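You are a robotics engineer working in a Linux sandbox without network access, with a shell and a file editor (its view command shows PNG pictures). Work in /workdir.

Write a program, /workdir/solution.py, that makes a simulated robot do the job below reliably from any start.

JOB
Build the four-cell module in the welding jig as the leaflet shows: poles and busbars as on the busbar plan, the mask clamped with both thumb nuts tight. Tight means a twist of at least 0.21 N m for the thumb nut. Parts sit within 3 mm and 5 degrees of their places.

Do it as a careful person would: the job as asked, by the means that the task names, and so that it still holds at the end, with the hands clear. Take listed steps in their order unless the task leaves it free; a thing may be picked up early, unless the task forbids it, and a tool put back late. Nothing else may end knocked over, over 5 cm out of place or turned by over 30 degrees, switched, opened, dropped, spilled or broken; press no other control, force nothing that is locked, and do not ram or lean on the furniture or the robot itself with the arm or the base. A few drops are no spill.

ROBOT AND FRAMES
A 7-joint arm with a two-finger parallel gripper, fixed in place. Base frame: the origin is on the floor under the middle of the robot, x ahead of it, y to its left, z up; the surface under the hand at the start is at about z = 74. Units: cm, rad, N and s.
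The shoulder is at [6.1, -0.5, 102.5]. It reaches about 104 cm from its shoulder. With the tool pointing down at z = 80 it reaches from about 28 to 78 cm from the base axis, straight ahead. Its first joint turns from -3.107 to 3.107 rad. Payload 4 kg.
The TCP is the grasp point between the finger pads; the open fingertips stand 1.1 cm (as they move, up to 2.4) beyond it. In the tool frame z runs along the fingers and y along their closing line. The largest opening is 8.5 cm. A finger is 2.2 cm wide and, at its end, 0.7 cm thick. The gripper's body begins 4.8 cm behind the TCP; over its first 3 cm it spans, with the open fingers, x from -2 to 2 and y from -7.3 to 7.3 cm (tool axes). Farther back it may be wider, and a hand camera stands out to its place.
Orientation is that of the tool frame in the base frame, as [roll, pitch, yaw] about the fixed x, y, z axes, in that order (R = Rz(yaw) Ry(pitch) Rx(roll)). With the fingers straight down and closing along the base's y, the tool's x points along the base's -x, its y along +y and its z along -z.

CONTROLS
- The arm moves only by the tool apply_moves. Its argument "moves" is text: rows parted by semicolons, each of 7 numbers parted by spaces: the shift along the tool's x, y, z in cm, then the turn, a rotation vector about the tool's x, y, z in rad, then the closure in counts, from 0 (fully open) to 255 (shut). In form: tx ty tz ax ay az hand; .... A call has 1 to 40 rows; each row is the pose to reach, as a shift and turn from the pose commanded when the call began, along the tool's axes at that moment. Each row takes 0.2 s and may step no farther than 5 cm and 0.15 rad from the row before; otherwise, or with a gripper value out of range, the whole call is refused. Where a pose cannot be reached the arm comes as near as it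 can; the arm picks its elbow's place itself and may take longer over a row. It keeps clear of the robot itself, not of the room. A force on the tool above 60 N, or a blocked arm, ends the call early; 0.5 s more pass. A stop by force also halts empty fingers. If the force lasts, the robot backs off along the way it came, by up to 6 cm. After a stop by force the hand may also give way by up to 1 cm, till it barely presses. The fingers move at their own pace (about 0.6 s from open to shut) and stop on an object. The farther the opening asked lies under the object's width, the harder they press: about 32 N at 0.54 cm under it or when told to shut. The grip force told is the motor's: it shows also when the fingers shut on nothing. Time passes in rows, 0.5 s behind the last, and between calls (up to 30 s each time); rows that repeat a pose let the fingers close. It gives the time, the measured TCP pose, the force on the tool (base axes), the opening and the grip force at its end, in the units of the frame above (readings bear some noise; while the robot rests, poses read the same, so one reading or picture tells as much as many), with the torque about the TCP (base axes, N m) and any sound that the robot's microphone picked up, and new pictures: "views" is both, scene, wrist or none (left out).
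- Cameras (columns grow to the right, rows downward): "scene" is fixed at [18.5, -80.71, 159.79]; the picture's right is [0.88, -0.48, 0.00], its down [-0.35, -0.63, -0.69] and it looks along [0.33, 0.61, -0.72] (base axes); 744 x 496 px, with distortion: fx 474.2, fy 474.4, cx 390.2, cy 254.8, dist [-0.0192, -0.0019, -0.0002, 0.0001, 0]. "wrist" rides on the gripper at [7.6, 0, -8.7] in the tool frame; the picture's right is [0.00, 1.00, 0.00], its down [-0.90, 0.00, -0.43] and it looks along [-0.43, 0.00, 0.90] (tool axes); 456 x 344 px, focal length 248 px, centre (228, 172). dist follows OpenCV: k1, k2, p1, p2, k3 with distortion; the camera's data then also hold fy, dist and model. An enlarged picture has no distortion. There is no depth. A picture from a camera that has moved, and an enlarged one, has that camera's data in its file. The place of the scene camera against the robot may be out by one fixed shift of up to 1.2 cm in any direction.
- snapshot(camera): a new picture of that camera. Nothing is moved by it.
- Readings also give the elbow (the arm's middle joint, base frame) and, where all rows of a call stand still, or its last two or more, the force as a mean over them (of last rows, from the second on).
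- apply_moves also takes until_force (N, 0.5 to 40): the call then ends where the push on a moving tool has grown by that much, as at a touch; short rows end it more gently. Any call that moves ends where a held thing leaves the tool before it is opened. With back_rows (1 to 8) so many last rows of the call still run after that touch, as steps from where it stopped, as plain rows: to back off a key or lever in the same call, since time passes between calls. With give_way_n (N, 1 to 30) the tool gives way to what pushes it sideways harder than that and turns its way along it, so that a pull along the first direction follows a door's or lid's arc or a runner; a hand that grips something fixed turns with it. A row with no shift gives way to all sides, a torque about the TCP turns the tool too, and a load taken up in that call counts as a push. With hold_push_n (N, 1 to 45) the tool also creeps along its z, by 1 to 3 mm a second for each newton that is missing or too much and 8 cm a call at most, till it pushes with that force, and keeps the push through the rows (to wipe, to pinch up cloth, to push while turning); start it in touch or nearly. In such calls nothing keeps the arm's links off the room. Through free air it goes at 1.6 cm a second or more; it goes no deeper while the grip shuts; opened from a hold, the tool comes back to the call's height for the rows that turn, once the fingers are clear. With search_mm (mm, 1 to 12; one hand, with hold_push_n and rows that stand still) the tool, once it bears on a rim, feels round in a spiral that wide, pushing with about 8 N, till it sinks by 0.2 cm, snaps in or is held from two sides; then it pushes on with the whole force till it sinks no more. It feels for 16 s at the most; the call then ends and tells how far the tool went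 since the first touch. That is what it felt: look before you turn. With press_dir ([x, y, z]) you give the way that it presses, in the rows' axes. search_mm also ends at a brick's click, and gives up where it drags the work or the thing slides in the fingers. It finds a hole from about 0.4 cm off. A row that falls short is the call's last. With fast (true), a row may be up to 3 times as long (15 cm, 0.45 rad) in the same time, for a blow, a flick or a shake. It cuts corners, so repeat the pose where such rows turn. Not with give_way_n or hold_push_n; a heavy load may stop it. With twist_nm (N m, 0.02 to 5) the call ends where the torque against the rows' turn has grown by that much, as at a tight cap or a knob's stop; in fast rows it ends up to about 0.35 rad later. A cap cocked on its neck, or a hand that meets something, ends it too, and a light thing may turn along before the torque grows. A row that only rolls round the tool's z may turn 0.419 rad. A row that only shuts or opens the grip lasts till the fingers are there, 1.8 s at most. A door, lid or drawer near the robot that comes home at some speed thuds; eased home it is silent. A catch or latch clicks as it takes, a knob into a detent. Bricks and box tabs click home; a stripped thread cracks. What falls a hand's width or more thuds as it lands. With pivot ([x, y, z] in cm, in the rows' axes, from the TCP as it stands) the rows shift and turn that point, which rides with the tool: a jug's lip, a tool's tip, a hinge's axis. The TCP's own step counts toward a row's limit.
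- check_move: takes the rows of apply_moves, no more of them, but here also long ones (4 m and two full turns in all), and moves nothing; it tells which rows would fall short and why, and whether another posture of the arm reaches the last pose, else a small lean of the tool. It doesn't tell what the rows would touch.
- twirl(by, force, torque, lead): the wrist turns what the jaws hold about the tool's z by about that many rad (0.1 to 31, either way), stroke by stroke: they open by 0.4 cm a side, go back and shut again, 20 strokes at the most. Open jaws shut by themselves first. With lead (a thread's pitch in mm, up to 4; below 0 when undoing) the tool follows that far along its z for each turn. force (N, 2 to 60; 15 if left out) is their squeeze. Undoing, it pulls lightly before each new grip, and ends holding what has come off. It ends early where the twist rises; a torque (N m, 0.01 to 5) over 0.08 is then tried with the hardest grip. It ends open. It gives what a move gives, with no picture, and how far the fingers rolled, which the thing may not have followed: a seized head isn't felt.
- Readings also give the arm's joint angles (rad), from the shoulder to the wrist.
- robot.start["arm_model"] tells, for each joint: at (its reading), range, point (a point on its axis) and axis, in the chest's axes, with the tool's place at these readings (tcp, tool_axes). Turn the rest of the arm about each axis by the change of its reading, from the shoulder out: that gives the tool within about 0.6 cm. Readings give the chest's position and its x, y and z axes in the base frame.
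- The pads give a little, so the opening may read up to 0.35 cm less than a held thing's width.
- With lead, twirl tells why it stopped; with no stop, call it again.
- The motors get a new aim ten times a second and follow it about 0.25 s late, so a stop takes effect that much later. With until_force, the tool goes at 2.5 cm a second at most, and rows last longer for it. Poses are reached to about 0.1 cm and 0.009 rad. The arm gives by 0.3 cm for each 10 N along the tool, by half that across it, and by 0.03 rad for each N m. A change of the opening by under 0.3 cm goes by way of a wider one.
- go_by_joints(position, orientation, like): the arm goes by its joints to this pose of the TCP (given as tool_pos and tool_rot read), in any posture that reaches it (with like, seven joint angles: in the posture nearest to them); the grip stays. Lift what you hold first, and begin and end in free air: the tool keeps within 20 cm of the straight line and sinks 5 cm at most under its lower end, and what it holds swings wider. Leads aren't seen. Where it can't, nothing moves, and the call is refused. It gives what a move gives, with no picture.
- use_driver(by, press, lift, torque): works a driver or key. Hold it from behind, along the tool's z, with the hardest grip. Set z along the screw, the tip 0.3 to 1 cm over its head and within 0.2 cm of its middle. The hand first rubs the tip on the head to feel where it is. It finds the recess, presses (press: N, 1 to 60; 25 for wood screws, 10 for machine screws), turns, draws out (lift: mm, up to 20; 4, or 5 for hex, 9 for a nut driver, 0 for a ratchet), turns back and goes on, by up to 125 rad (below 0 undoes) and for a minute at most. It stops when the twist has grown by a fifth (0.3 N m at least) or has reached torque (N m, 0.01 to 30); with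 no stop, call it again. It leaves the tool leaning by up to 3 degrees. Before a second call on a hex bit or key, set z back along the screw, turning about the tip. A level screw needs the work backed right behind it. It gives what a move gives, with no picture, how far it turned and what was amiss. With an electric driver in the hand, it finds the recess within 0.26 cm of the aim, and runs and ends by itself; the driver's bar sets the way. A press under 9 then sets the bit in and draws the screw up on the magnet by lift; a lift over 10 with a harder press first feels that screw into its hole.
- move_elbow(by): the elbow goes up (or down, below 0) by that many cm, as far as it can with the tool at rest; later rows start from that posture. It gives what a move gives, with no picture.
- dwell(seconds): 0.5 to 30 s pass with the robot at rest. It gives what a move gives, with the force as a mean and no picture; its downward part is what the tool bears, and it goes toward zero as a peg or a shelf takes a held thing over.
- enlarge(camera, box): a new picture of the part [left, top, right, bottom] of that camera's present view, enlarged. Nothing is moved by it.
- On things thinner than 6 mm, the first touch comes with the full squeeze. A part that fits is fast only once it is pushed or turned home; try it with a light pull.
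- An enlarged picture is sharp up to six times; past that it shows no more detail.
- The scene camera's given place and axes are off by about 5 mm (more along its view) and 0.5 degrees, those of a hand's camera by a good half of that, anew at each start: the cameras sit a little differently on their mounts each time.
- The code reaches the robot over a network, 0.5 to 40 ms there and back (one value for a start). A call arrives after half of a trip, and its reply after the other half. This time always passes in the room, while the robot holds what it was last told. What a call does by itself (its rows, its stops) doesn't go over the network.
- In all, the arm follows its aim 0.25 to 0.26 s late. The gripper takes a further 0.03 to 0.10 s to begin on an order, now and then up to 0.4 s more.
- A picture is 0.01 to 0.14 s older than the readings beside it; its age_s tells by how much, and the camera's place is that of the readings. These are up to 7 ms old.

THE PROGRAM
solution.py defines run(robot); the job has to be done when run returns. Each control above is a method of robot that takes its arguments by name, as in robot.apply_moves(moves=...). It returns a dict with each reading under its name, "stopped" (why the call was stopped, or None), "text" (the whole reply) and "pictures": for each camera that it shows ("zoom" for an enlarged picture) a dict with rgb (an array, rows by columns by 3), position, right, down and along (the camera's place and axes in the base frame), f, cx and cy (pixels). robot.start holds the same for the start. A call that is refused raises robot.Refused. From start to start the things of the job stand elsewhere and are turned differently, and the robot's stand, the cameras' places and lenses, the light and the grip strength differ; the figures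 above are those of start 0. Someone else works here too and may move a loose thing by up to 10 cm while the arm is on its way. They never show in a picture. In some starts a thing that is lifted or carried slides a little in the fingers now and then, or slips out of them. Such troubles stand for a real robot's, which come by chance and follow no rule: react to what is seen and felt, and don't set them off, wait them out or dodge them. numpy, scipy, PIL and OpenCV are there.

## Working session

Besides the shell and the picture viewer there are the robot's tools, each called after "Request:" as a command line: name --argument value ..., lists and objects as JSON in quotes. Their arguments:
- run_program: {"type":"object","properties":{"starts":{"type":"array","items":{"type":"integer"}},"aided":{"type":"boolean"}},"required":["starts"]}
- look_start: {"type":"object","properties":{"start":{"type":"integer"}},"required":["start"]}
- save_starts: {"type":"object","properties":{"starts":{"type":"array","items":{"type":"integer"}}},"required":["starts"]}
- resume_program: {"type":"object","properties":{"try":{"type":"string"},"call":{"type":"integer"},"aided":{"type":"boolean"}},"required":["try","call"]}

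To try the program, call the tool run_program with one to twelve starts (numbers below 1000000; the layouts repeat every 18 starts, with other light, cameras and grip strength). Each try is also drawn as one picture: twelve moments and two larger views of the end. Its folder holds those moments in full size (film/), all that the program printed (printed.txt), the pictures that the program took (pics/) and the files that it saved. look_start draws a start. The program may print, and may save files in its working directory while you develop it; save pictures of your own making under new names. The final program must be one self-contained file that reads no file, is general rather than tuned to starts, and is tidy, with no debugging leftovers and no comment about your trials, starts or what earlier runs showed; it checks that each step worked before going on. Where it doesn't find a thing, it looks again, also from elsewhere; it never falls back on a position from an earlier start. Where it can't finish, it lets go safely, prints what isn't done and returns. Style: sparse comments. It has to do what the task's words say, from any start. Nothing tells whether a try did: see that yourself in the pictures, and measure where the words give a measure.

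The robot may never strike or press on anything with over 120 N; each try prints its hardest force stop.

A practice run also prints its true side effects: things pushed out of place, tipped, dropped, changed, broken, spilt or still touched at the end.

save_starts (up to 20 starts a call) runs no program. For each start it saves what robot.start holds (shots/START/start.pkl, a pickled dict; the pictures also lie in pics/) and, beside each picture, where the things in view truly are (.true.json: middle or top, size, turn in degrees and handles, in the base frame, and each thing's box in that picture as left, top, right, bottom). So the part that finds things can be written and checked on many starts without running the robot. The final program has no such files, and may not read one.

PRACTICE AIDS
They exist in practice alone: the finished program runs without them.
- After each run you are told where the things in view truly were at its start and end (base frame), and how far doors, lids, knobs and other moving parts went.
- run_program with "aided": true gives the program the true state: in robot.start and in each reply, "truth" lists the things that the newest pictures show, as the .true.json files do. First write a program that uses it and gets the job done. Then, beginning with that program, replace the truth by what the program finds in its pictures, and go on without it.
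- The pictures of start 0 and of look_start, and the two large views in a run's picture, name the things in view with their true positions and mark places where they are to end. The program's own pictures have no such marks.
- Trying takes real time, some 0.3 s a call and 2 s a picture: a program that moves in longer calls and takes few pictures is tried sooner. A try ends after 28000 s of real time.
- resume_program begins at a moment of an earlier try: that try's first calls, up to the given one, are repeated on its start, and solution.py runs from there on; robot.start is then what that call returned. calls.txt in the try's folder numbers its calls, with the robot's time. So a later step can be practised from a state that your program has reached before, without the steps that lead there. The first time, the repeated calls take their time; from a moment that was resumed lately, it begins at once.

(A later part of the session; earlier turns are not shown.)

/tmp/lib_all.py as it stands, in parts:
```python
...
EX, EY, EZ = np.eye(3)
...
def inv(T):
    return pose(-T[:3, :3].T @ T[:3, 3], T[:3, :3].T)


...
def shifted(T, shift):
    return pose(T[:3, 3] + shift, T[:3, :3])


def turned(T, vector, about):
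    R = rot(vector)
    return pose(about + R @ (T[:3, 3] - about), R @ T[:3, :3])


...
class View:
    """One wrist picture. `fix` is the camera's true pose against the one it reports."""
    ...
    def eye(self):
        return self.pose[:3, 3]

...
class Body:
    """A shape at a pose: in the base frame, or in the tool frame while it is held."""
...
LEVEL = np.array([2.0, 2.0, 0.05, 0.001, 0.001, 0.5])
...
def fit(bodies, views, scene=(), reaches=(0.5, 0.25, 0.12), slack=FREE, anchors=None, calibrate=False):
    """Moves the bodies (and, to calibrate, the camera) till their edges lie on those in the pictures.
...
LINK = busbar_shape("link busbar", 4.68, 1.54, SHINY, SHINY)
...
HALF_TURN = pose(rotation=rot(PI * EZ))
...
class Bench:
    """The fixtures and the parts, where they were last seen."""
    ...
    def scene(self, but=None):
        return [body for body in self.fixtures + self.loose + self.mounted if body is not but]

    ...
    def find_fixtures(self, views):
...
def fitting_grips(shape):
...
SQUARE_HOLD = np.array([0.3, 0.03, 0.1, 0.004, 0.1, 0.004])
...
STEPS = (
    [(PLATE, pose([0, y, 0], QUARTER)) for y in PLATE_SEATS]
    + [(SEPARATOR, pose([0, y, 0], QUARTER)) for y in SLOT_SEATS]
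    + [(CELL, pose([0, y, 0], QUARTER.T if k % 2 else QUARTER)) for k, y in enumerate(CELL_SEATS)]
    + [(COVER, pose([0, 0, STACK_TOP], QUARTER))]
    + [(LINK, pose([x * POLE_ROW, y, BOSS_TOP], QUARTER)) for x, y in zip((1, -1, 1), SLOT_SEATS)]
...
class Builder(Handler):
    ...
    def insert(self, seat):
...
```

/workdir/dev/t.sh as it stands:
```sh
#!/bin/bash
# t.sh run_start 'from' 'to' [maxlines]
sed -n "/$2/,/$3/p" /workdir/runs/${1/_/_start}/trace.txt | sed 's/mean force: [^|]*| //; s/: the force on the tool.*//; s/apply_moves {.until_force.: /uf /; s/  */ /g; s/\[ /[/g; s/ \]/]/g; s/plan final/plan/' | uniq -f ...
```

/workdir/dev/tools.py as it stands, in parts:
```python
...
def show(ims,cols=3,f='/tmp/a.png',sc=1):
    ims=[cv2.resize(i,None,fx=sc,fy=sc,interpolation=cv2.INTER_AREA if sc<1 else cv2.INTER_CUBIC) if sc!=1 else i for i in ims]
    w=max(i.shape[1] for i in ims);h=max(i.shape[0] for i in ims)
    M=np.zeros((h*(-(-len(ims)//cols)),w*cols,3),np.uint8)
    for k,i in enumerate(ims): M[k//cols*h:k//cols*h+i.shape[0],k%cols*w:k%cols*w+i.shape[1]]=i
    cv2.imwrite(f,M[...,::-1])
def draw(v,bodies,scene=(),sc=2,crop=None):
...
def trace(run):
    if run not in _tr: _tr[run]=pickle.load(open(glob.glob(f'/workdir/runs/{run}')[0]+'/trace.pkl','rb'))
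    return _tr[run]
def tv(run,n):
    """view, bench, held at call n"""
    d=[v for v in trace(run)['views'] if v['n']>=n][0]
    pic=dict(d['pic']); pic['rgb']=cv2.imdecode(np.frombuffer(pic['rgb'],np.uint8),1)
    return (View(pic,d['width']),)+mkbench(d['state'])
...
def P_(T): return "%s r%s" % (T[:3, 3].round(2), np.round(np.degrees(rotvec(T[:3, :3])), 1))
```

View /tmp/a.png

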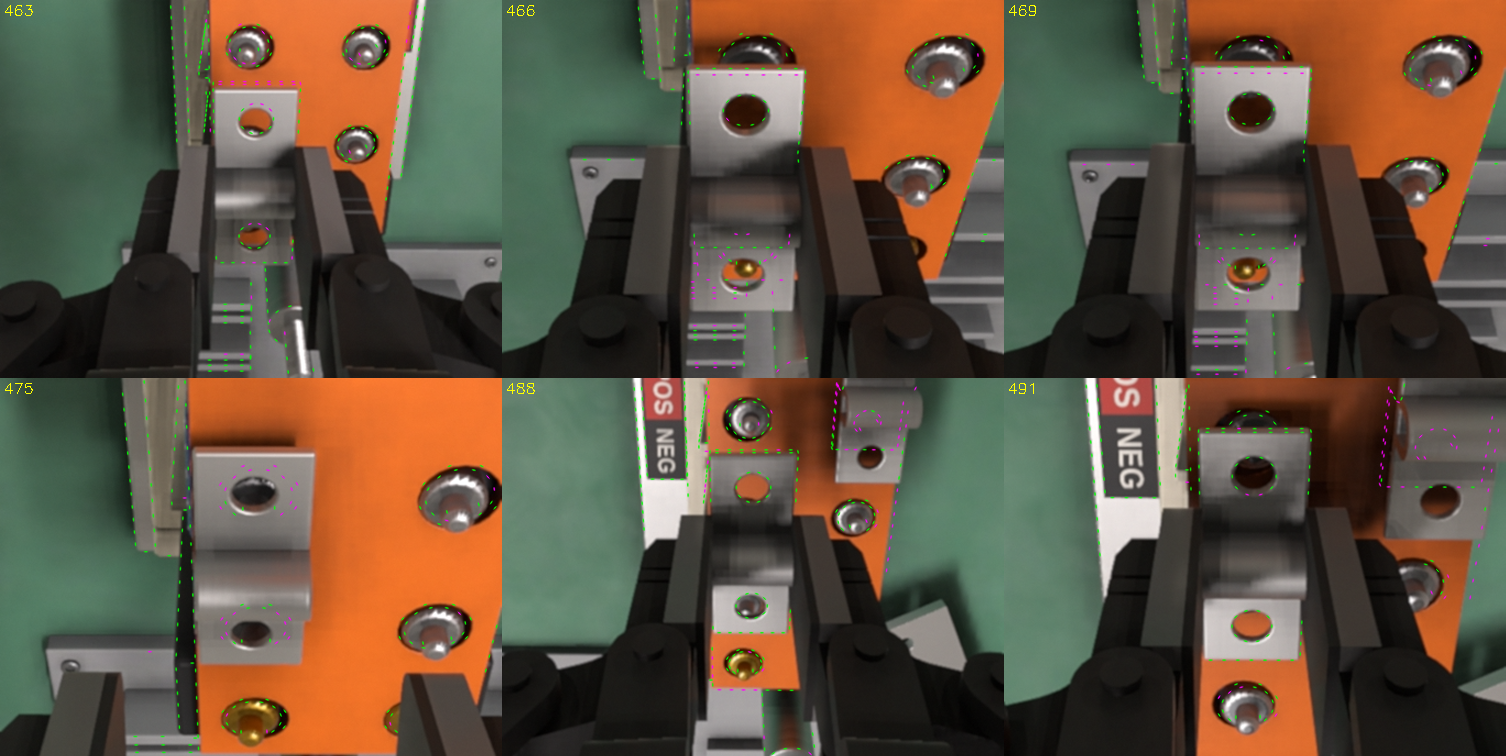

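```bash
cd /workdir/dev; export OMP_NUM_THREADS=1; python - <<'E'
from tools import *
ims=[]
for n in (463,466,469):
    v,B,h=tv('020_start71',n)
    base=inv(fitting_grips(LINK)[0].T)
    if base[:3,0]@h.T[:3,0]<0: base=base@HALF_TURN
    res=[]
    for dz in (0,.3,.6,1.0,1.4):
        for p in (-.45,-.3,-.15,0,.15):
            b=Body(LINK,shifted(turned(base,p*EY,base[:3,3]),dz*EZ),True)
            fit([b],[v],B.scene(),(0.4,0.2,0.1),SQUARE_HOLD*[1,1,3,1,1,1])
            res.append((round(b.score,2),tuple(b.T[:3,3].round(2)),round(np.degrees(np.arctan2(b.T[0,2],-b.T[2,2])),1),b))
    res.sort(key=lambda r:-r[0])
    print(n,[(r[0],np.array(r[1]).tolist(),r[2]) for r in res[:10:2]])
    ims.append(draw(v,[res[0][3]],B.scene(),1.1))
v,B,h=tv('020_start71',475)
seat=B.jig.T@STEPS[10][1]
res=[]
for dz in (0,.3,.6,1.0):
    for p in (-.3,-.15,0,.15,.3):
      for dy in (-.4,0,.4):
        b=Body(LINK,shifted(turned(seat,p*EX,seat[:3,3]),dz*EZ+dy*EY))
        fit([b],[v],B.scene(),(0.4,0.2,0.1),np.array([.3,.3,.3,.1,.1,.05]))
        res.append((round(b.score,2),P_(inv(seat)@b.T),b))
res.sort(key=lambda r:-r[0])
for r in res[:30:4]: print(r[:2])
ims.append(draw(v,[res[0][2]],B.scene(),1.1))
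b=Body(LINK,seat); fit([b], [v], B.scene(), (0.25, 0.15, 0.1), np.array([0.05, 0.05, 0.02, 0.01, 0.01, 0.02])); print(b.score)
ims.append(draw(v,[b],B.scene(),1.1))
show(ims,3)
E
```

```text
463 [(np.float64(0.78), [-0.3, -0.01, 2.83], np.float64(0.2)), (np.float64(0.74), [-0.21, -0.01, 2.73], np.float64(0.8)), (np.float64(0.7), [-0.14, -0.0, 2.92], np.float64(-9.2)), (np.float64(0.58), [0.11, -0.0, 2.5], np.float64(18.5)), (np.float64(0.55), [0.06, 0.0, 2.63], np.float64(22.9))]
466 [(np.float64(0.87), [-0.24, -0.01, 2.79], np.float64(0.5)), (np.float64(0.67), [-0.06, -0.02, 2.71], np.float64(4.2)), (np.float64(0.66), [-0.21, -0.01, 3.13], np.float64(-11.1)), (np.float64(0.63), [-0.02, -0.01, 2.81], np.float64(8.2)), (np.float64(0.61), [-0.1, 0.0, 3.08], np.float64(15.0))]
469 [(np.float64(0.86), [-0.25, -0.01, 2.81], np.float64(0.7)), (np.float64(0.85), [-0.17, -0.02, 2.68], np.float64(-0.3)), (np.float64(0.65), [-0.12, -0.01, 2.84], np.float64(-9.3)), (np.float64(0.61), [-0.02, 0.0, 2.92], np.float64(12.4)), (np.float64(0.59), [-0.13, -0.0, 3.11], np.float64(14.7))]
(np.float64(0.86), '[-0.53 -0.09  0.47] r[ 0.5 -0.5 -0.1]')
(np.float64(0.83), '[-0.44 -0.09  0.37] r[ 0.6 -1.   0. ]')
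(np.float64(0.75), '[-0.2  -0.08  0.19] r[ 0.7 -0.4  0.3]')
(np.float64(0.72), '[-0.45 -0.1   0.79] r[  0.4 -13.2  -0.3]')
(np.float64(0.7), '[-0.48 -0.1   0.91] r[  0.1 -10.5  -0.2]')
(np.float64(0.67), '[ 0.52 -0.12  1.1 ] r[-0.5  9.7 -0.2]')
(np.float64(0.66), '[ 0.55 -0.12  1.15] r[-0.7  8.1 -0.1]')
(np.float64(0.64), '[-0.02 -0.13  0.35] r[-0.3  7.5 -0.9]')
0.6222128773576558
```

View /tmp/a.png

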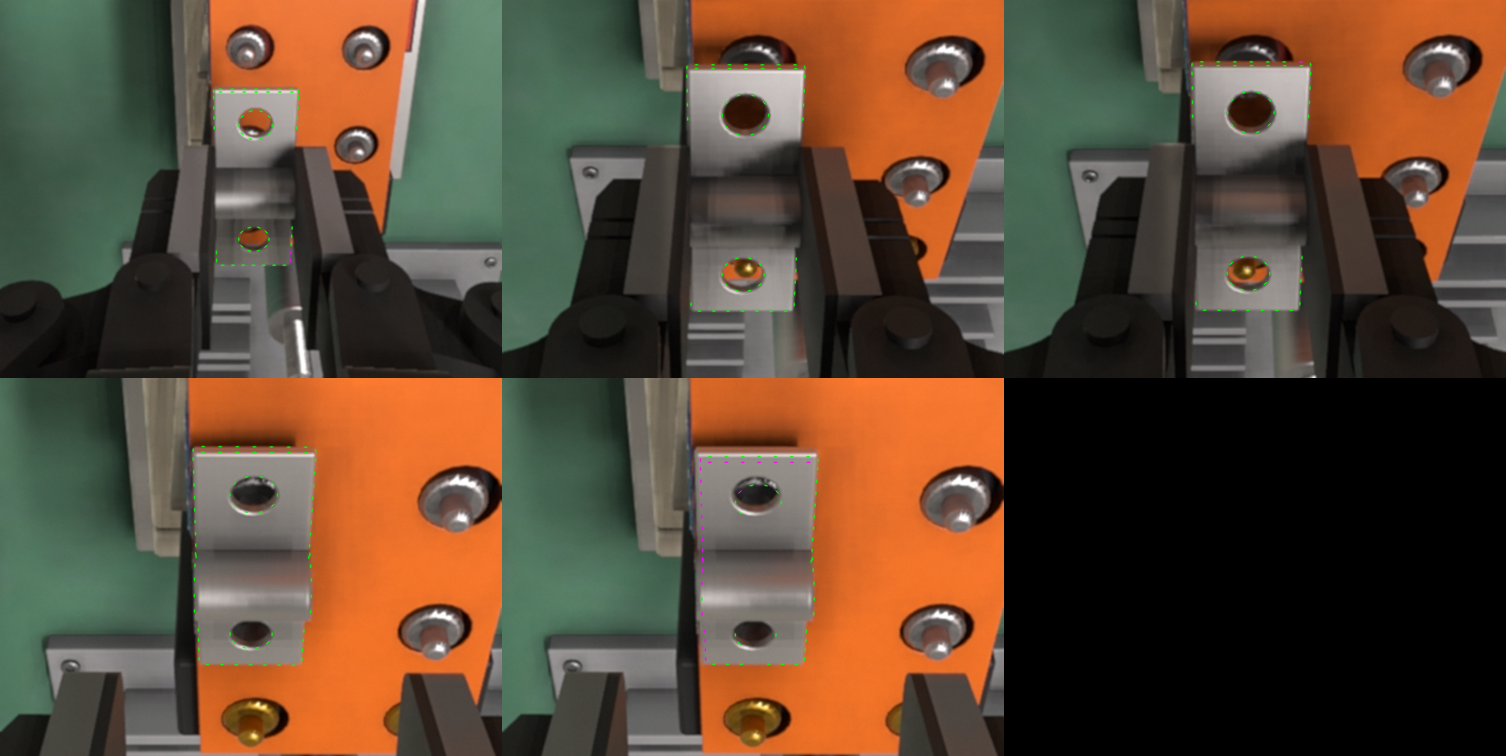

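```bash
cd /workdir/dev; W=200 ./t.sh 020_68 'STEP 0' 'no end plate is' 130 | grep -v -E "plan True|give way" | cut -c1-175
```

```text
 300.6 #104 STEP 0 end plate [-1.194, 0.731, -1.22, 0.876, 0.717, 1.871, 1.655]
 300.6 #104 take end plate[25.26 12.73 73.41] r[0.4 -1.3 79.9] 
 336.2 #107 confirm end plate True [24.87 12.27 73.52] r[0.9 -2.2 79.] 0.77
 340.7 #112 confirm end plate True [24.66 12.32 73.59] r[1.8 -1.9 78.2] 0.70
 340.7 #112 confirm end plate True [24.9 12.34 73.73] r[0.7 -2. 78.7] 0.75
 347.2 #115 hover 
 355.4 #118 hold [1.5 -0. 9.47] pitch -10.0 0.61 jig [-0.02 7.58 7.99] up [-0.03 -1.46] yaw -89.7 w 6.2 F [-0.7 -0.4 -2.4]
 355.4 #118 insert 
 358.0 #121 hold [1.5 -0. 9.48] pitch -9.8 0.65 jig [0.05 7.2 4.83] up [-0.17 -0.12] yaw -90.0 w 6.2 F [0.3 -0.9 -0.9]
 360.5 #122 uf 5.0} [46.56 5.8 89.06] F [-1. -0.2 0.5] w 6.2 stopped in row 8
 360.5 #122 lowered to 4.24
 361.5 #124 hold [1.5 -0. 9.48] pitch -9.8 0.64 jig [0.02 7.19 4.18] up [-0.21 -0.06] yaw -90.0 w 6.2 F [-1.5 0.8 0.3]
 365.1 #129 hold [1.49 -0. 9.48] pitch -9.8 0.64 jig [-0. 7.22 4.67] up [-0.18 -0.12] yaw -90.0 w 6.2 F [-0.2 -0.4 -1.7]
 367.2 #130 uf 5.75} [46.49 5.79 89.06] F [0.1 -0.6 0.4] w 6.2 stopped in row 6
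 367.2 #130 lowered to 4.24
 368.2 #132 hold [1.5 -0. 9.48] pitch -9.9 0.65 jig [0.01 7.16 4.2] up [-0.21 -0.05] yaw -90.0 w 6.2 F [-0.8 -0.3 0.]
 371.8 #137 hold [1.5 -0. 9.48] pitch -9.9 0.66 jig [-0.08 7.29 4.75] up [0.49 0.19] yaw -90.0 w 6.2 F [-0.1 0.6 -1.1]
 374.0 #138 uf 6.5} [46.58 5.97 89.08] F [-1.7 -0.1 0.2] w 6.2 stopped in row 7
 374.0 #138 lowered to 4.26
 375.0 #140 hold [1.5 -0. 9.48] pitch -9.9 0.63 jig [-0.04 7.33 4.26] up [0.49 0.18] yaw -90.0 w 6.2 F [0. 0.5 0.6]
 378.6 #145 hold [1.51 -0. 9.47] pitch -10.2 0.63 jig [0. 7.05 4.71] up [-0.18 0.24] yaw -90.0 w 6.2 F [0.6 1.3 -1.]
 380.9 #146 uf 7.25} [46.51 5.66 89.03] F [-0.7 0. -0.1] w 6.2 stopped in row 7
 380.9 #146 lowered to 4.21
 381.9 #148 hold [1.5 -0. 9.48] pitch -9.9 0.64 jig [0.02 7.05 4.2] up [-0.22 0.02] yaw -90.0 w 6.2 F [0.2 -0.7 0.1]
 385.5 #153 hold [1.51 -0. 9.48] pitch -10.2 0.63 jig [0.22 7.21 4.72] up [-0.2 0.19] yaw -90.0 w 6.2 F [-0.2 -0.4 -1.3]
 387.3 #156 hold [1.5 -0. 9.48] pitch -10.2 0.65 jig [0.15 7.23 4.67] up [0.24 -0.03] yaw -90.0 w 6.2 F [0.1 -0.7 -1.2]
 390.2 #158 uf 14.4} [46.58 5.87 89.07] F [0.7 -0.3 -0.4] w 6.2 stopped in row 3
 390.2 #158 lowered to 4.25
 391.3 #160 hold [1.51 -0. 9.48] pitch -10.2 0.62 jig [0.09 7.25 4.26] up [0.21 0.04] yaw -90.0 w 6.2 F [0.4 0.7 -0.1]
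 394.8 #165 hold [1.5 -0. 9.48] pitch -10.0 0.63 jig [-0.01 7.16 4.7] up [-0.14 -0.31] yaw -90.0 w 6.2 F [0.7 -0.9 -1.9]
 396.6 #168 hold [1.5 -0. 9.48] pitch -10.1 0.68 jig [-0.05 7.33 4.75] up [-0.14 -0.21] yaw -90.0 w 6.2 F [0.5 0.4 -1.]
 399.9 #170 uf 8.75} [46.45 5.71 89.05] F [-0.9 -0.5 0.5] w 6.2 stopped in row 7
 399.9 #170 lowered to 4.23
 400.9 #172 hold [1.5 -0. 9.48] pitch -9.9 0.65 jig [-0.12 7.05 4.23] up [0.08 0.06] yaw -90.0 w 6.2 F [-0.1 -0.4 -0.3]
 404.5 #177 hold [1.51 -0. 9.48] pitch -10.2 0.64 jig [0.01 7.47 4.75] up [0.11 0.33] yaw -90.0 w 6.2 F [0.3 0.3 -1.8]
 407.6 #179 uf 17.099999999999998} [46.49 6.1 89.03] F [0. 0.3 -0.4] w 6.2 stopped in row 3
 407.6 #179 lowered to 4.20
 408.7 #181 hold [1.51 -0. 9.48] pitch -10.1 0.65 jig [-0.02 7.46 4.21] up [-0.01 0.17] yaw -90.0 w 6.2 F [0.5 -0.9 0.3]
 412.3 #186 hold [1.51 -0. 9.48] pitch -10.2 0.63 jig [0.03 6.92 4.65] up [0.31 -0.13] yaw -89.9 w 6.2 F [-0.8 -0.1 -1.3]
 415.3 #188 uf 18.45} [46.54 5.54 89.05] F [-0.8 0. 0.] w 6.2 stopped in row 3
 415.3 #188 lowered to 4.22
 416.3 #190 hold [1.51 -0. 9.47] pitch -9.9 0.64 jig [0.08 6.95 4.25] up [0.07 -0.58] yaw -90.0 w 6.2 F [0.3 -0.1 1.2]
 419.1 #193 TROUBLE insert the end plate does not go in
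 419.1 #193 recover 
 419.1 #193 put_aside
 419.1 #193 set_down 
 425.2 #196 hold [1.51 -0. 9.47] pitch -10.0 0.67 jig [12.97 5.9 2.75] up [-0.02 -0.53] yaw 0.0 w 6.2 F [-0.2 -0.2 -1.2]
 429.6 #198 uf 3} [59.66 4.47 83.46] F [-0.9 -0.1 0.] w 6.2 stopped in row 8
 432.8 #200 left at [12.96 5.84 -1.35] r[0.5 -0. 0.]
 432.8 #200 look_again 
 452.8 #213 confirm red end busbar False [39.86 -3.17 75.73] r[72.6 63.8 63.8] 0.43
 452.8 #213 confirm end plate False [59.51 4.55 74.05] r[0.5 -0. -0.1] 0.00
 452.8 #213 seek cell 1 616 [] cpu 2
 452.8 #213 seek end plate 1 616 [] cpu 2
 452.8 #213 seek cover 1 616 [] cpu 0
 452.8 #213 seek separator 3 616 [] cpu 2
 452.8 #213 seek thumb nut 2 1258 [] cpu 2
 452.8 #213 seek red end busbar 1 2460 [] cpu 3
 452.8 #213 seek black end busbar 1 2460 [] cpu 3
 452.8 #213 find_parts cpu 13
 452.8 #213 seek cell 1 2462 [] cpu 2
 452.8 #213 seek end plate 1 2462 [] cpu 2
 452.8 #213 seek cover 1 2462 [] cpu 1
 452.8 #213 seek separator 3 2462 [] cpu 2
 452.8 #213 seek thumb nut 2 5027 [] cpu 2
 452.8 #213 seek red end busbar 1 9853 [] cpu 7
 452.8 #213 seek black end busbar 1 9853 [] cpu 6
 452.8 #213 find_parts cpu 21
 452.8 #213 seek cell 1 616 tumbled [] cpu 2
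 452.8 #213 seek end plate 1 616 tumbled [] cpu 2
 452.8 #213 seek cover 1 616 tumbled [] cpu 0
 452.8 #213 seek separator 3 616 tumbled [] cpu 3
 452.8 #213 seek thumb nut 2 1258 tumbled [] cpu 2
 452.8 #213 seek red end busbar 1 2460 tumbled [] cpu 4
 452.8 #213 seek black end busbar 1 2460 tumbled [] cpu 4
 452.8 #213 find_parts cpu 17
 452.8 #213 seek cell 1 2462 tumbled [] cpu 2
 452.8 #213 seek end plate 1 2462 tumbled [] cpu 3
 452.8 #213 seek cover 1 2462 tumbled [] cpu 1
 452.8 #213 seek separator 3 2462 tumbled [] cpu 4
 452.8 #213 seek thumb nut 2 5027 tumbled [] cpu 2
 452.8 #213 seek red end busbar 1 9853 tumbled [] cpu 8
 452.8 #213 seek black end busbar 1 9853 tumbled [] cpu 7
 452.8 #213 find_parts cpu 29
 452.8 #213 search_table 
 513.0 #234 confirm cell True [43.26 43.15 76.19] r[-90.6 3.6 -10.4] 0.56
 513.0 #234 confirm cell True [59.76 22.34 74.03] r[-0. -0. 130.2] 0.43
 513.0 #234 confirm cell True [27.24 27.65 74.03] r[0. 0. -25.8] 0.51
 513.0 #234 confirm mask True [37.8 -52.97 73.61] r[0.6 0.3 -2.] 0.54
 513.0 #234 seek cell 1 8545 [] cpu 5
 513.0 #234 seek end plate 1 8545 ['[54.41 37.45 74.69] r[0.6 -3.9 -14.2] 0.56'] cpu 6
 513.0 #234 seek cover 1 8545 [] cpu 3
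 513.0 #234 seek separator 3 8545 [] cpu 5
 513.0 #234 seek thumb nut 1 17565 [] cpu 6
 513.0 #234 seek thumb nut 2 17565 ['[58.54 -3.98 73.39] r[-0. 0. 46.9] 0.44'] cpu 14
 513.0 #234 seek red end busbar 1 34374 ['[33.98 -23.85 75.59] r[-2.7 -4.9 -88.3] 0.43'] cpu 42
 513.0 #234 seek black end busbar 1 34374 [] cpu 38
 513.0 #234 find_parts cpu 113
 513.0 #234 seek cell 1 8545 tumbled [] cpu 6
 513.0 #234 seek cover 1 8545 tumbled [] cpu 5
 513.0 #234 seek separator 3 8545 tumbled [] cpu 12
 513.0 #234 seek thumb nut 1 17565 tumbled [] cpu 8
 513.0 #234 seek black end busbar 1 34374 tumbled [] cpu 42
 513.0 #234 find_parts cpu 73
 513.0 #234 STEP 0 end plate [0.298, 0.635, -0.862, 0.873, 0.48, 1.798, -1.361]
 513.0 #234 take end plate[54.41 37.45 74.69] r[0.6 -3.9 -14.2] 
 546.0 #237 confirm end plate True [54.21 38.31 74.59] r[-1. -2.3 -16.] 0.66
 550.6 #241 confirm end plate True [54.14 38.31 74.55] r[-1.2 -2.1 -15.2] 0.78
 550.6 #241 confirm end plate True [54.16 38.34 74.54] r[-0.9 -2.3 -15.4] 0.73
 557.1 #244 hover 
 562.7 #247 hold [-0.02 -0. 9.46] pitch -0.4 0.63 jig [-0.04 7.22 7.9] up [-0.02 0.57] yaw -90.0 w 6.19 F [0.4 -0.8 -1.3]
 562.7 #247 insert 
 565.4 #250 hold [-0.48 -0. 9.42] pitch 2.5 0.65 jig [0.03 7.64 4.86] up [-0.27 -2.8] yaw -90.0 w 6.19 F [-1.2 0.4 -1.2]
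 567.4 #253 hold [-0.48 -0. 9.43] pitch 2.4 0.64 jig [0.07 7.25 4.87] up [0.09 -0.24] yaw -89.9 w 6.19 F [0.3 0. -1.4]
 570.0 #254 uf 5.0} [46.56 5.95 88.87] F [0.2 0.5 0.4] w 6.19 stopped in row 8
 570.0 #254 lowered to 4.20
```

```bash
cd /workdir/dev; export OMP_NUM_THREADS=1; sed -i 's/| uniq -f2/| grep -v -E "seek .*\\[\\] cpu|find_parts cpu" | uniq -f2/' t.sh; W=170 ./t.sh 020_68 'take_stock' 'STEP 0' 50; grep -h " fix " ../runs/020_start*/trace.txt; python - <<'E'
from tools import *
t=trace('020_start68'); ns=[v['n'] for v in t['views']][:17]; print(ns)
v,B,h=tv('020_start68',107)
ims=[]
for n in ns[2:4]+ns[7:8]+ns[10:16]:
    v,_,_=tv('020_start68',n); _,B,h=tv('020_start68',107)
    ims.append(draw(v,B.fixtures[1:4],B.fixtures,1.05))
show(ims,3)
E
```

```text
 0.0 #0 take_stock
 27.7 #21 seek cell 4 7634 ['[43.44 43.36 75.55] r[-86.6 8.1 -5.1] 0.46', '[59.6 22.25 73.48] r[-0. -0. 127.8] 0.45', '[27.1 27.71 73.47] r[0. 0. -23.8] 0.47'] cpu 28
 141.9 #57 seek link busbar 3 2123 ['[38.8 -38.25 76.14] r[4. -1.7 95.5] 0.51', '[38.76 -31.11 76.83] r[-119.1 117.5 -28.3] 0.47', '[38.8 -23.82 76.63] r[117.5 -120.5 -4.
 141.9 #57 look_again 
 191.8 #70 confirm separator False [49.16 20.53 74.64] r[1.3 0.7 -89.6] 0.61
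 191.8 #70 confirm separator False [49.93 28.2 74.62] r[1.6 1.2 -89.7] 0.50
 191.8 #70 confirm separator False [49.93 24.33 74.83] r[1.2 -1. 90.1] 0.43
 191.8 #70 seek separator 3 2421 ['[61.26 7.85 72.95] r[-119.3 1.2 127.] 0.52'] cpu 6
 191.8 #70 look_again 
 241.9 #83 confirm link busbar True [38.56 -38.12 76.17] r[1.5 -1. 94.7] 0.46
 241.9 #83 confirm link busbar False [38.76 -31.11 76.83] r[-119.1 117.5 -28.3] 0.47
 241.9 #83 confirm link busbar False [38.8 -23.82 76.63] r[117.5 -120.5 -4.3] 0.45
 241.9 #83 seek thumb nut 2 4895 ['[60.53 -27.53 74.3] r[3.9 -1.7 -70.4] 0.44', '[56.98 -5.87 75.73] r[40.2 16.1 19.7] 0.52'] cpu 5
 241.9 #83 seek red end busbar 1 9616 ['[39.86 -3.17 75.73] r[72.6 63.8 63.8] 0.43'] cpu 17
 241.9 #83 seek link busbar 2 9616 ['[71.04 -32.2 76.48] r[51.5 -58.9 -94.3] 0.49', '[70.56 -26.75 75.47] r[34.7 29.2 56.6] 0.44'] cpu 29
 241.9 #83 search_table 
 300.6 #104 confirm cell True [43.28 43.24 76.12] r[-90.9 4.2 -10.2] 0.52
 300.6 #104 confirm cell True [59.71 22.34 74.03] r[-0. 0. 130.6] 0.47
 300.6 #104 confirm cell True [27.23 27.66 74.03] r[0. 0. -24.8] 0.51
 300.6 #104 confirm end plate True [25.26 12.73 73.41] r[0.4 -1.3 79.9] 0.43
 300.6 #104 confirm mask True [37.82 -52.95 73.68] r[1. 0.3 -2.] 0.53
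 300.6 #104 confirm separator False [61.26 7.85 72.95] r[-119.3 1.2 127.] 0.52
 300.6 #104 confirm thumb nut False [60.53 -27.53 74.3] r[3.9 -1.7 -70.4] 0.44
 300.6 #104 confirm thumb nut False [56.98 -5.87 75.73] r[40.2 16.1 19.7] 0.52
 300.6 #104 fix [-0.42 0.09 -0.07] r[0.2 0.5 0.1] ground 74.02617970327488
 300.6 #104 table [50. 0. 74.03] r[0. 0. 0.] 0.00
 300.6 #104 jig [46.54 -1.26 75.23] r[0. 0. -0.1] 0.39
 300.6 #104 tray [42.98 -31.31 74.83] r[0. -0. 0.] 0.56
 300.6 #104 rack [43.95 29.27 74.83] r[0. 0. 0.2] 0.40
 300.6 #104 leaflet [68.72 5.84 73.79] r[2.1 -62.4 1.4] 0.53
 300.6 #104 plan [69.37 -32.92 74.34] r[-9.9 -59.7 -17.9] 0.56
 300.6 #104 wall [0. 62.5 74.] r[0. 0. 0.] 0.00
 300.6 #104 cell [43.28 43.24 76.12] r[-90.9 4.2 -10.2] 0.52
 300.6 #104 cell [59.71 22.34 74.03] r[-0. 0. 130.6] 0.47
 300.6 #104 cell [27.23 27.66 74.03] r[0. 0. -24.8] 0.51
 300.6 #104 end plate [25.26 12.73 73.41] r[0.4 -1.3 79.9] 0.43
 300.6 #104 end plate [89.9 33.34 78.73] r[94.6 18.9 -4.8] 0.60
 300.6 #104 mask [37.82 -52.95 73.68] r[1. 0.3 -2.] 0.53
 300.6 #104 link busbar [38.56 -38.12 76.17] r[1.5 -1. 94.7] 0.46
 300.6 #104 red end busbar [39.86 -3.17 75.73] r[72.6 63.8 63.8] 0.43
 300.6 #104 link busbar [71.04 -32.2 76.48] r[51.5 -58.9 -94.3] 0.49
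 300.6 #104 link busbar [70.56 -26.75 75.47] r[34.7 29.2 56.6] 0.44
 300.6 #104 STEP 0 end plate [-1.194, 0.731, -1.22, 0.876, 0.717, 1.871, 1.655]
 143.0 #57  fix [-0.11 -0.02  0.32] r[-0.4 -0.  -0.1] ground 73.94774602275014
 252.3 #91  fix [ 0.08 -0.1   0.32] r[0.1 0.1 0.1] ground 73.95352587260012
 143.4 #57  fix [-0.04  0.04  0.19] r[-0.2  0.1 -0.1] ground 73.96285927506906
 142.2 #57  fix [ 0.08 -0.14 -0.43] r[ 0.2 -0.  -0.1] ground 73.99582056732545
 154.7 #60  fix [-0.12  0.02  0.22] r[ 0.1 -0.2  0.2] ground 73.97342080821127
 143.4 #57  fix [-0.26  0.07 -0.07] r[-0.   0.1  0.1] ground 73.99160796174559
 143.6 #57  fix [ 0.17 -0.08  0.54] r[-0.  -0.2 -0.3] ground 73.97835424499414
 144.1 #57  fix [-0.12 -0.25 -0.44] r[0.3 0.1 0.2] ground 74.00752723424709
 143.4 #57  fix [ 0.05 -0.02  0.41] r[ 0.2 -0.1 -0.2] ground 73.94428296451791
 300.6 #104  fix [-0.42  0.09 -0.07] r[0.2 0.5 0.1] ground 74.02617970327488
 188.3 #70  fix [ 0.24  0.18 -0.17] r[-0.  -0.2 -0.2] ground 74.03437474346156
 142.0 #57  fix [-0.39  0.23 -0.24] r[-0.   0.1 -0.1] ground 74.00157885620294
[3, 5, 7, 9, 11, 13, 15, 17, 19, 21, 24, 27, 30, 33, 36, 39, 42]
```

View /tmp/a.png

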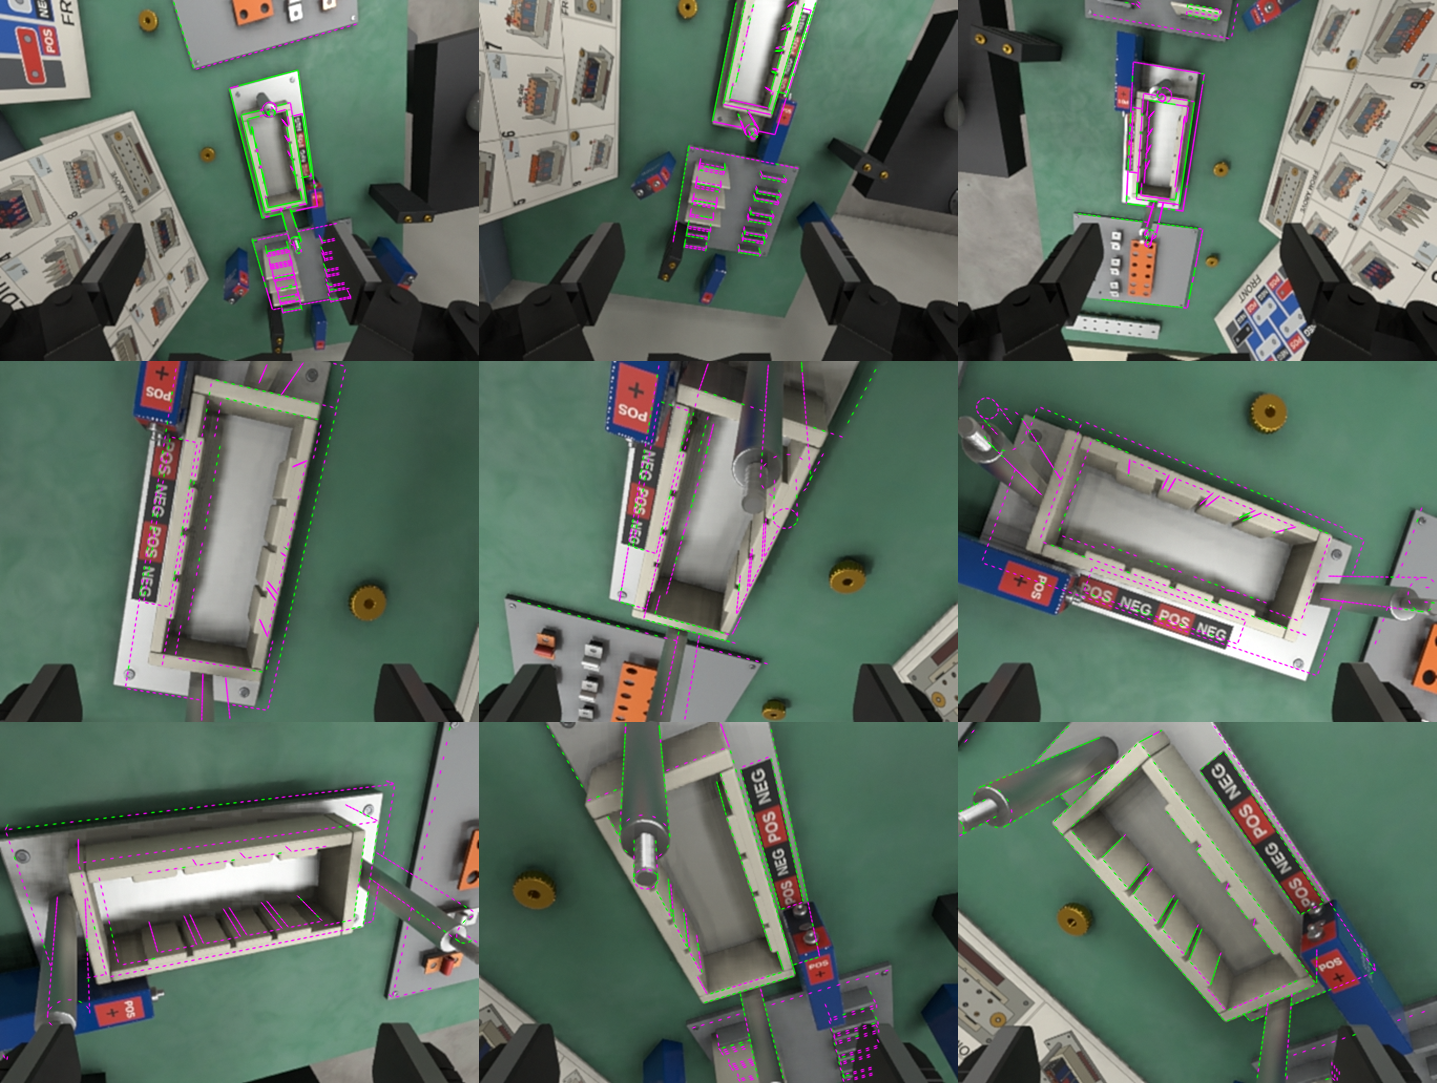

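```bash
cd /workdir/dev; export OMP_NUM_THREADS=1; cat > /tmp/cal.py <<'E'
import sys; sys.path.insert(0,'/workdir/dev')
from tools import *
import time
for run in sys.argv[1:]:
    t=trace(run); ns=[v['n'] for v in t['views']]
    V=[tv(run,n)[0] for n in ns[:16]]
    over_,close=V[:10],[v for v in V[10:] if v.f>255]
    View.fix=np.eye(4); B=Bench(); t0=time.time()
    try: B.find_fixtures(over_)
    except Trouble as e: print(run,e); continue
    s='%s coarse %s %.2f'%(run[4:],View.fix[:3,3].round(2),B.jig.score)
    f0,T0=View.fix.copy(),[b.T.copy() for b in B.fixtures]
    for reaches in ((0.4,0.2,0.12,0.1),(1.5,1.0,0.7,0.4,0.2,0.12,0.1)):
        View.fix=f0.copy()
        for b,T in zip(B.fixtures,T0): b.T=T.copy()
        fit([B.jig,B.tray,B.rack],close+over_,B.scene(),reaches,LEVEL+[0,0,0.3,0,0,0],calibrate=True)
        s+=' | %s %s %.2f'%(View.fix[:3,3].round(2),B.jig.T[:3,3].round(2),B.jig.score)
    print(s,[b.shape.name[:2]+'%.0f/%.2f'%(b.T[1,3],b.score) for b in B.fixtures[4:-1]],flush=True)
E
cd ../runs; A=$(ls -d 020_start*); Bq=$(ls -d 018_start*); cd ../dev; (python /tmp/cal.py $Bq > /tmp/c2.txt 2>&1 &); python /tmp/cal.py $A; sleep 15; cat /tmp/c2.txt
```

```text
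start55 coarse [-0.12  0.19  0.14] 0.71 | [-0.11 -0.02  0.32] [ 60.94 -10.99  75.15] 0.76 | [-0.11 -0.02  0.32] [ 60.94 -10.99  75.15] 0.76 ['le-2/0.57', 'pl-44/0.91']
start57 coarse [ 0.03 -0.1   0.2 ] 0.75 | [ 0.08 -0.1   0.32] [ 55.99 -15.92  75.15] 0.77 | [ 0.08 -0.1   0.32] [ 55.99 -15.92  75.15] 0.77 ['le-5/0.78', 'pl-54/0.85']
start58 coarse [-0.04  0.15  0.07] 0.71 | [-0.04  0.04  0.19] [ 50.97 -16.01  75.16] 0.75 | [-0.04  0.04  0.19] [ 50.97 -16.01  75.16] 0.75 ['le-3/0.77', 'pl-55/0.78']
start59 coarse [ 0.07 -0.09 -0.48] 0.69 | [ 0.08 -0.14 -0.43] [ 55.94 -10.98  75.2 ] 0.74 | [ 0.08 -0.14 -0.43] [ 55.94 -10.98  75.2 ] 0.74 ['le-4/0.83', 'pl-46/0.86']
start60 coarse [-0.21  0.05  0.13] 0.70 | [-0.12  0.02  0.22] [55.99 -6.03 75.17] 0.75 | [-0.12  0.03  0.22] [55.99 -6.03 75.17] 0.75 ['le3/0.88', 'pl-39/0.87']
start61 coarse [-0.22  0.07 -0.13] 0.72 | [-0.26  0.07 -0.07] [55.98 -5.92 75.19] 0.76 | [-0.26  0.07 -0.07] [55.98 -5.92 75.19] 0.76 ['le4/0.82', 'pl-36/0.91']
start64 coarse [0.19 0.12 0.35] 0.71 | [ 0.17 -0.08  0.54] [60.98 -5.96 75.18] 0.73 | [ 0.17 -0.08  0.54] [60.98 -5.96 75.18] 0.73 ['le10/0.63', 'pl-31/0.83']
start66 coarse [-0.1  -0.34 -0.48] 0.66 | [-0.12 -0.25 -0.44] [50.96 -0.98 75.21] 0.73 | [-0.12 -0.25 -0.44] [50.96 -0.98 75.21] 0.73 ['le9/0.84', 'pl-30/0.84']
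start67 coarse [0.07 0.04 0.3 ] 0.67 | [ 0.05 -0.02  0.41] [ 55.94 -15.96  75.14] 0.70 | [ 0.05 -0.02  0.41] [ 55.94 -15.96  75.14] 0.70 ['le-8/0.71', 'pl-53/0.85']
start68 coarse [-0.44  0.06 -0.07] 0.42 | [-0.42  0.09 -0.07] [46.54 -1.26 75.23] 0.39 | [ 0.17  0.   -0.16] [46.02 -1.03 75.18] 0.71 ['le6/0.53', 'pl-33/0.56']
start70 coarse [ 0.24  0.19 -0.23] 0.71 | [ 0.24  0.18 -0.17] [61.01 -0.94 75.23] 0.76 | [ 0.24  0.18 -0.17] [61.01 -0.94 75.23] 0.76 ['le16/0.80', 'pl-33/0.89']
start71 coarse [-0.36  0.16 -0.27] 0.63 | [-0.39  0.23 -0.24] [ 46.01 -16.06  75.2 ] 0.68 | [-0.39  0.23 -0.24] [ 46.01 -16.06  75.2 ] 0.68 ['le-3/0.70', 'pl-43/0.88']
start36 coarse [0.14 0.12 0.09] 0.69 | [0.18 0.02 0.19] [60.96 -5.94 75.21] 0.73 | [0.18 0.02 0.19] [60.96 -5.94 75.21] 0.73 ['le7/0.70', 'pl-46/0.86']
start37 coarse [ 0.13  0.09 -0.09] 0.63 | [ 0.16  0.05 -0.02] [ 60.99 -10.99  75.2 ] 0.70 | [ 0.16  0.05 -0.02] [ 60.99 -10.99  75.2 ] 0.70 ['le-3/0.62', 'pl-44/0.89']
start38 coarse [-0.02  0.32 -0.05] 0.62 | [-0.    0.42 -0.01] [45.99 -6.02 75.2 ] 0.68 | [ 0.    0.42 -0.01] [45.99 -6.02 75.2 ] 0.68 ['le8/0.69', 'pl-42/0.78']
start40 coarse [-0.04  0.25 -0.49] 0.62 | [-0.02  0.2  -0.44] [ 51.02 -16.06  75.13] 0.68 | [-0.02  0.2  -0.44] [ 51.02 -16.06  75.13] 0.68 ['le-3/0.67', 'pl-55/0.75']
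start41 coarse [-0.01  0.16 -0.21] 0.71 | [-0.01  0.16 -0.13] [ 55.98 -10.98  75.18] 0.76 | [-0.01  0.16 -0.13] [ 55.98 -10.98  75.18] 0.76 ['le-4/0.84', 'pl-46/0.86']
start42 coarse [ 0.2  -0.35 -0.29] 0.61 | [ 0.18 -0.26 -0.27] [55.94 -5.99 75.18] 0.68 | [ 0.18 -0.26 -0.27] [55.94 -5.99 75.18] 0.68 ['le3/0.84', 'pl-39/0.82']
Traceback (most recent call last):
  File "/tmp/cal.py", line 9, in <module>
    try: B.find_fixtures(over_)
         ~~~~~~~~~~~~~~~^^^^^^^
  File "/tmp/lib_all.py", line 1234, in find_fixtures
    balance(views)
    ~~~~~~~^^^^^^^
  File "/tmp/lib_all.py", line 886, in balance
    pixels = np.vstack([view.rgb[::4, ::4].reshape(-1, 3) for view in views]).astype(float)
             ~~~~~~~~~^^^^^^^^^^^^^^^^^^^^^^^^^^^^^^^^^^^^^^^^^^^^^^^^^^^^^^^
ValueError: need at least one array to concatenate
```

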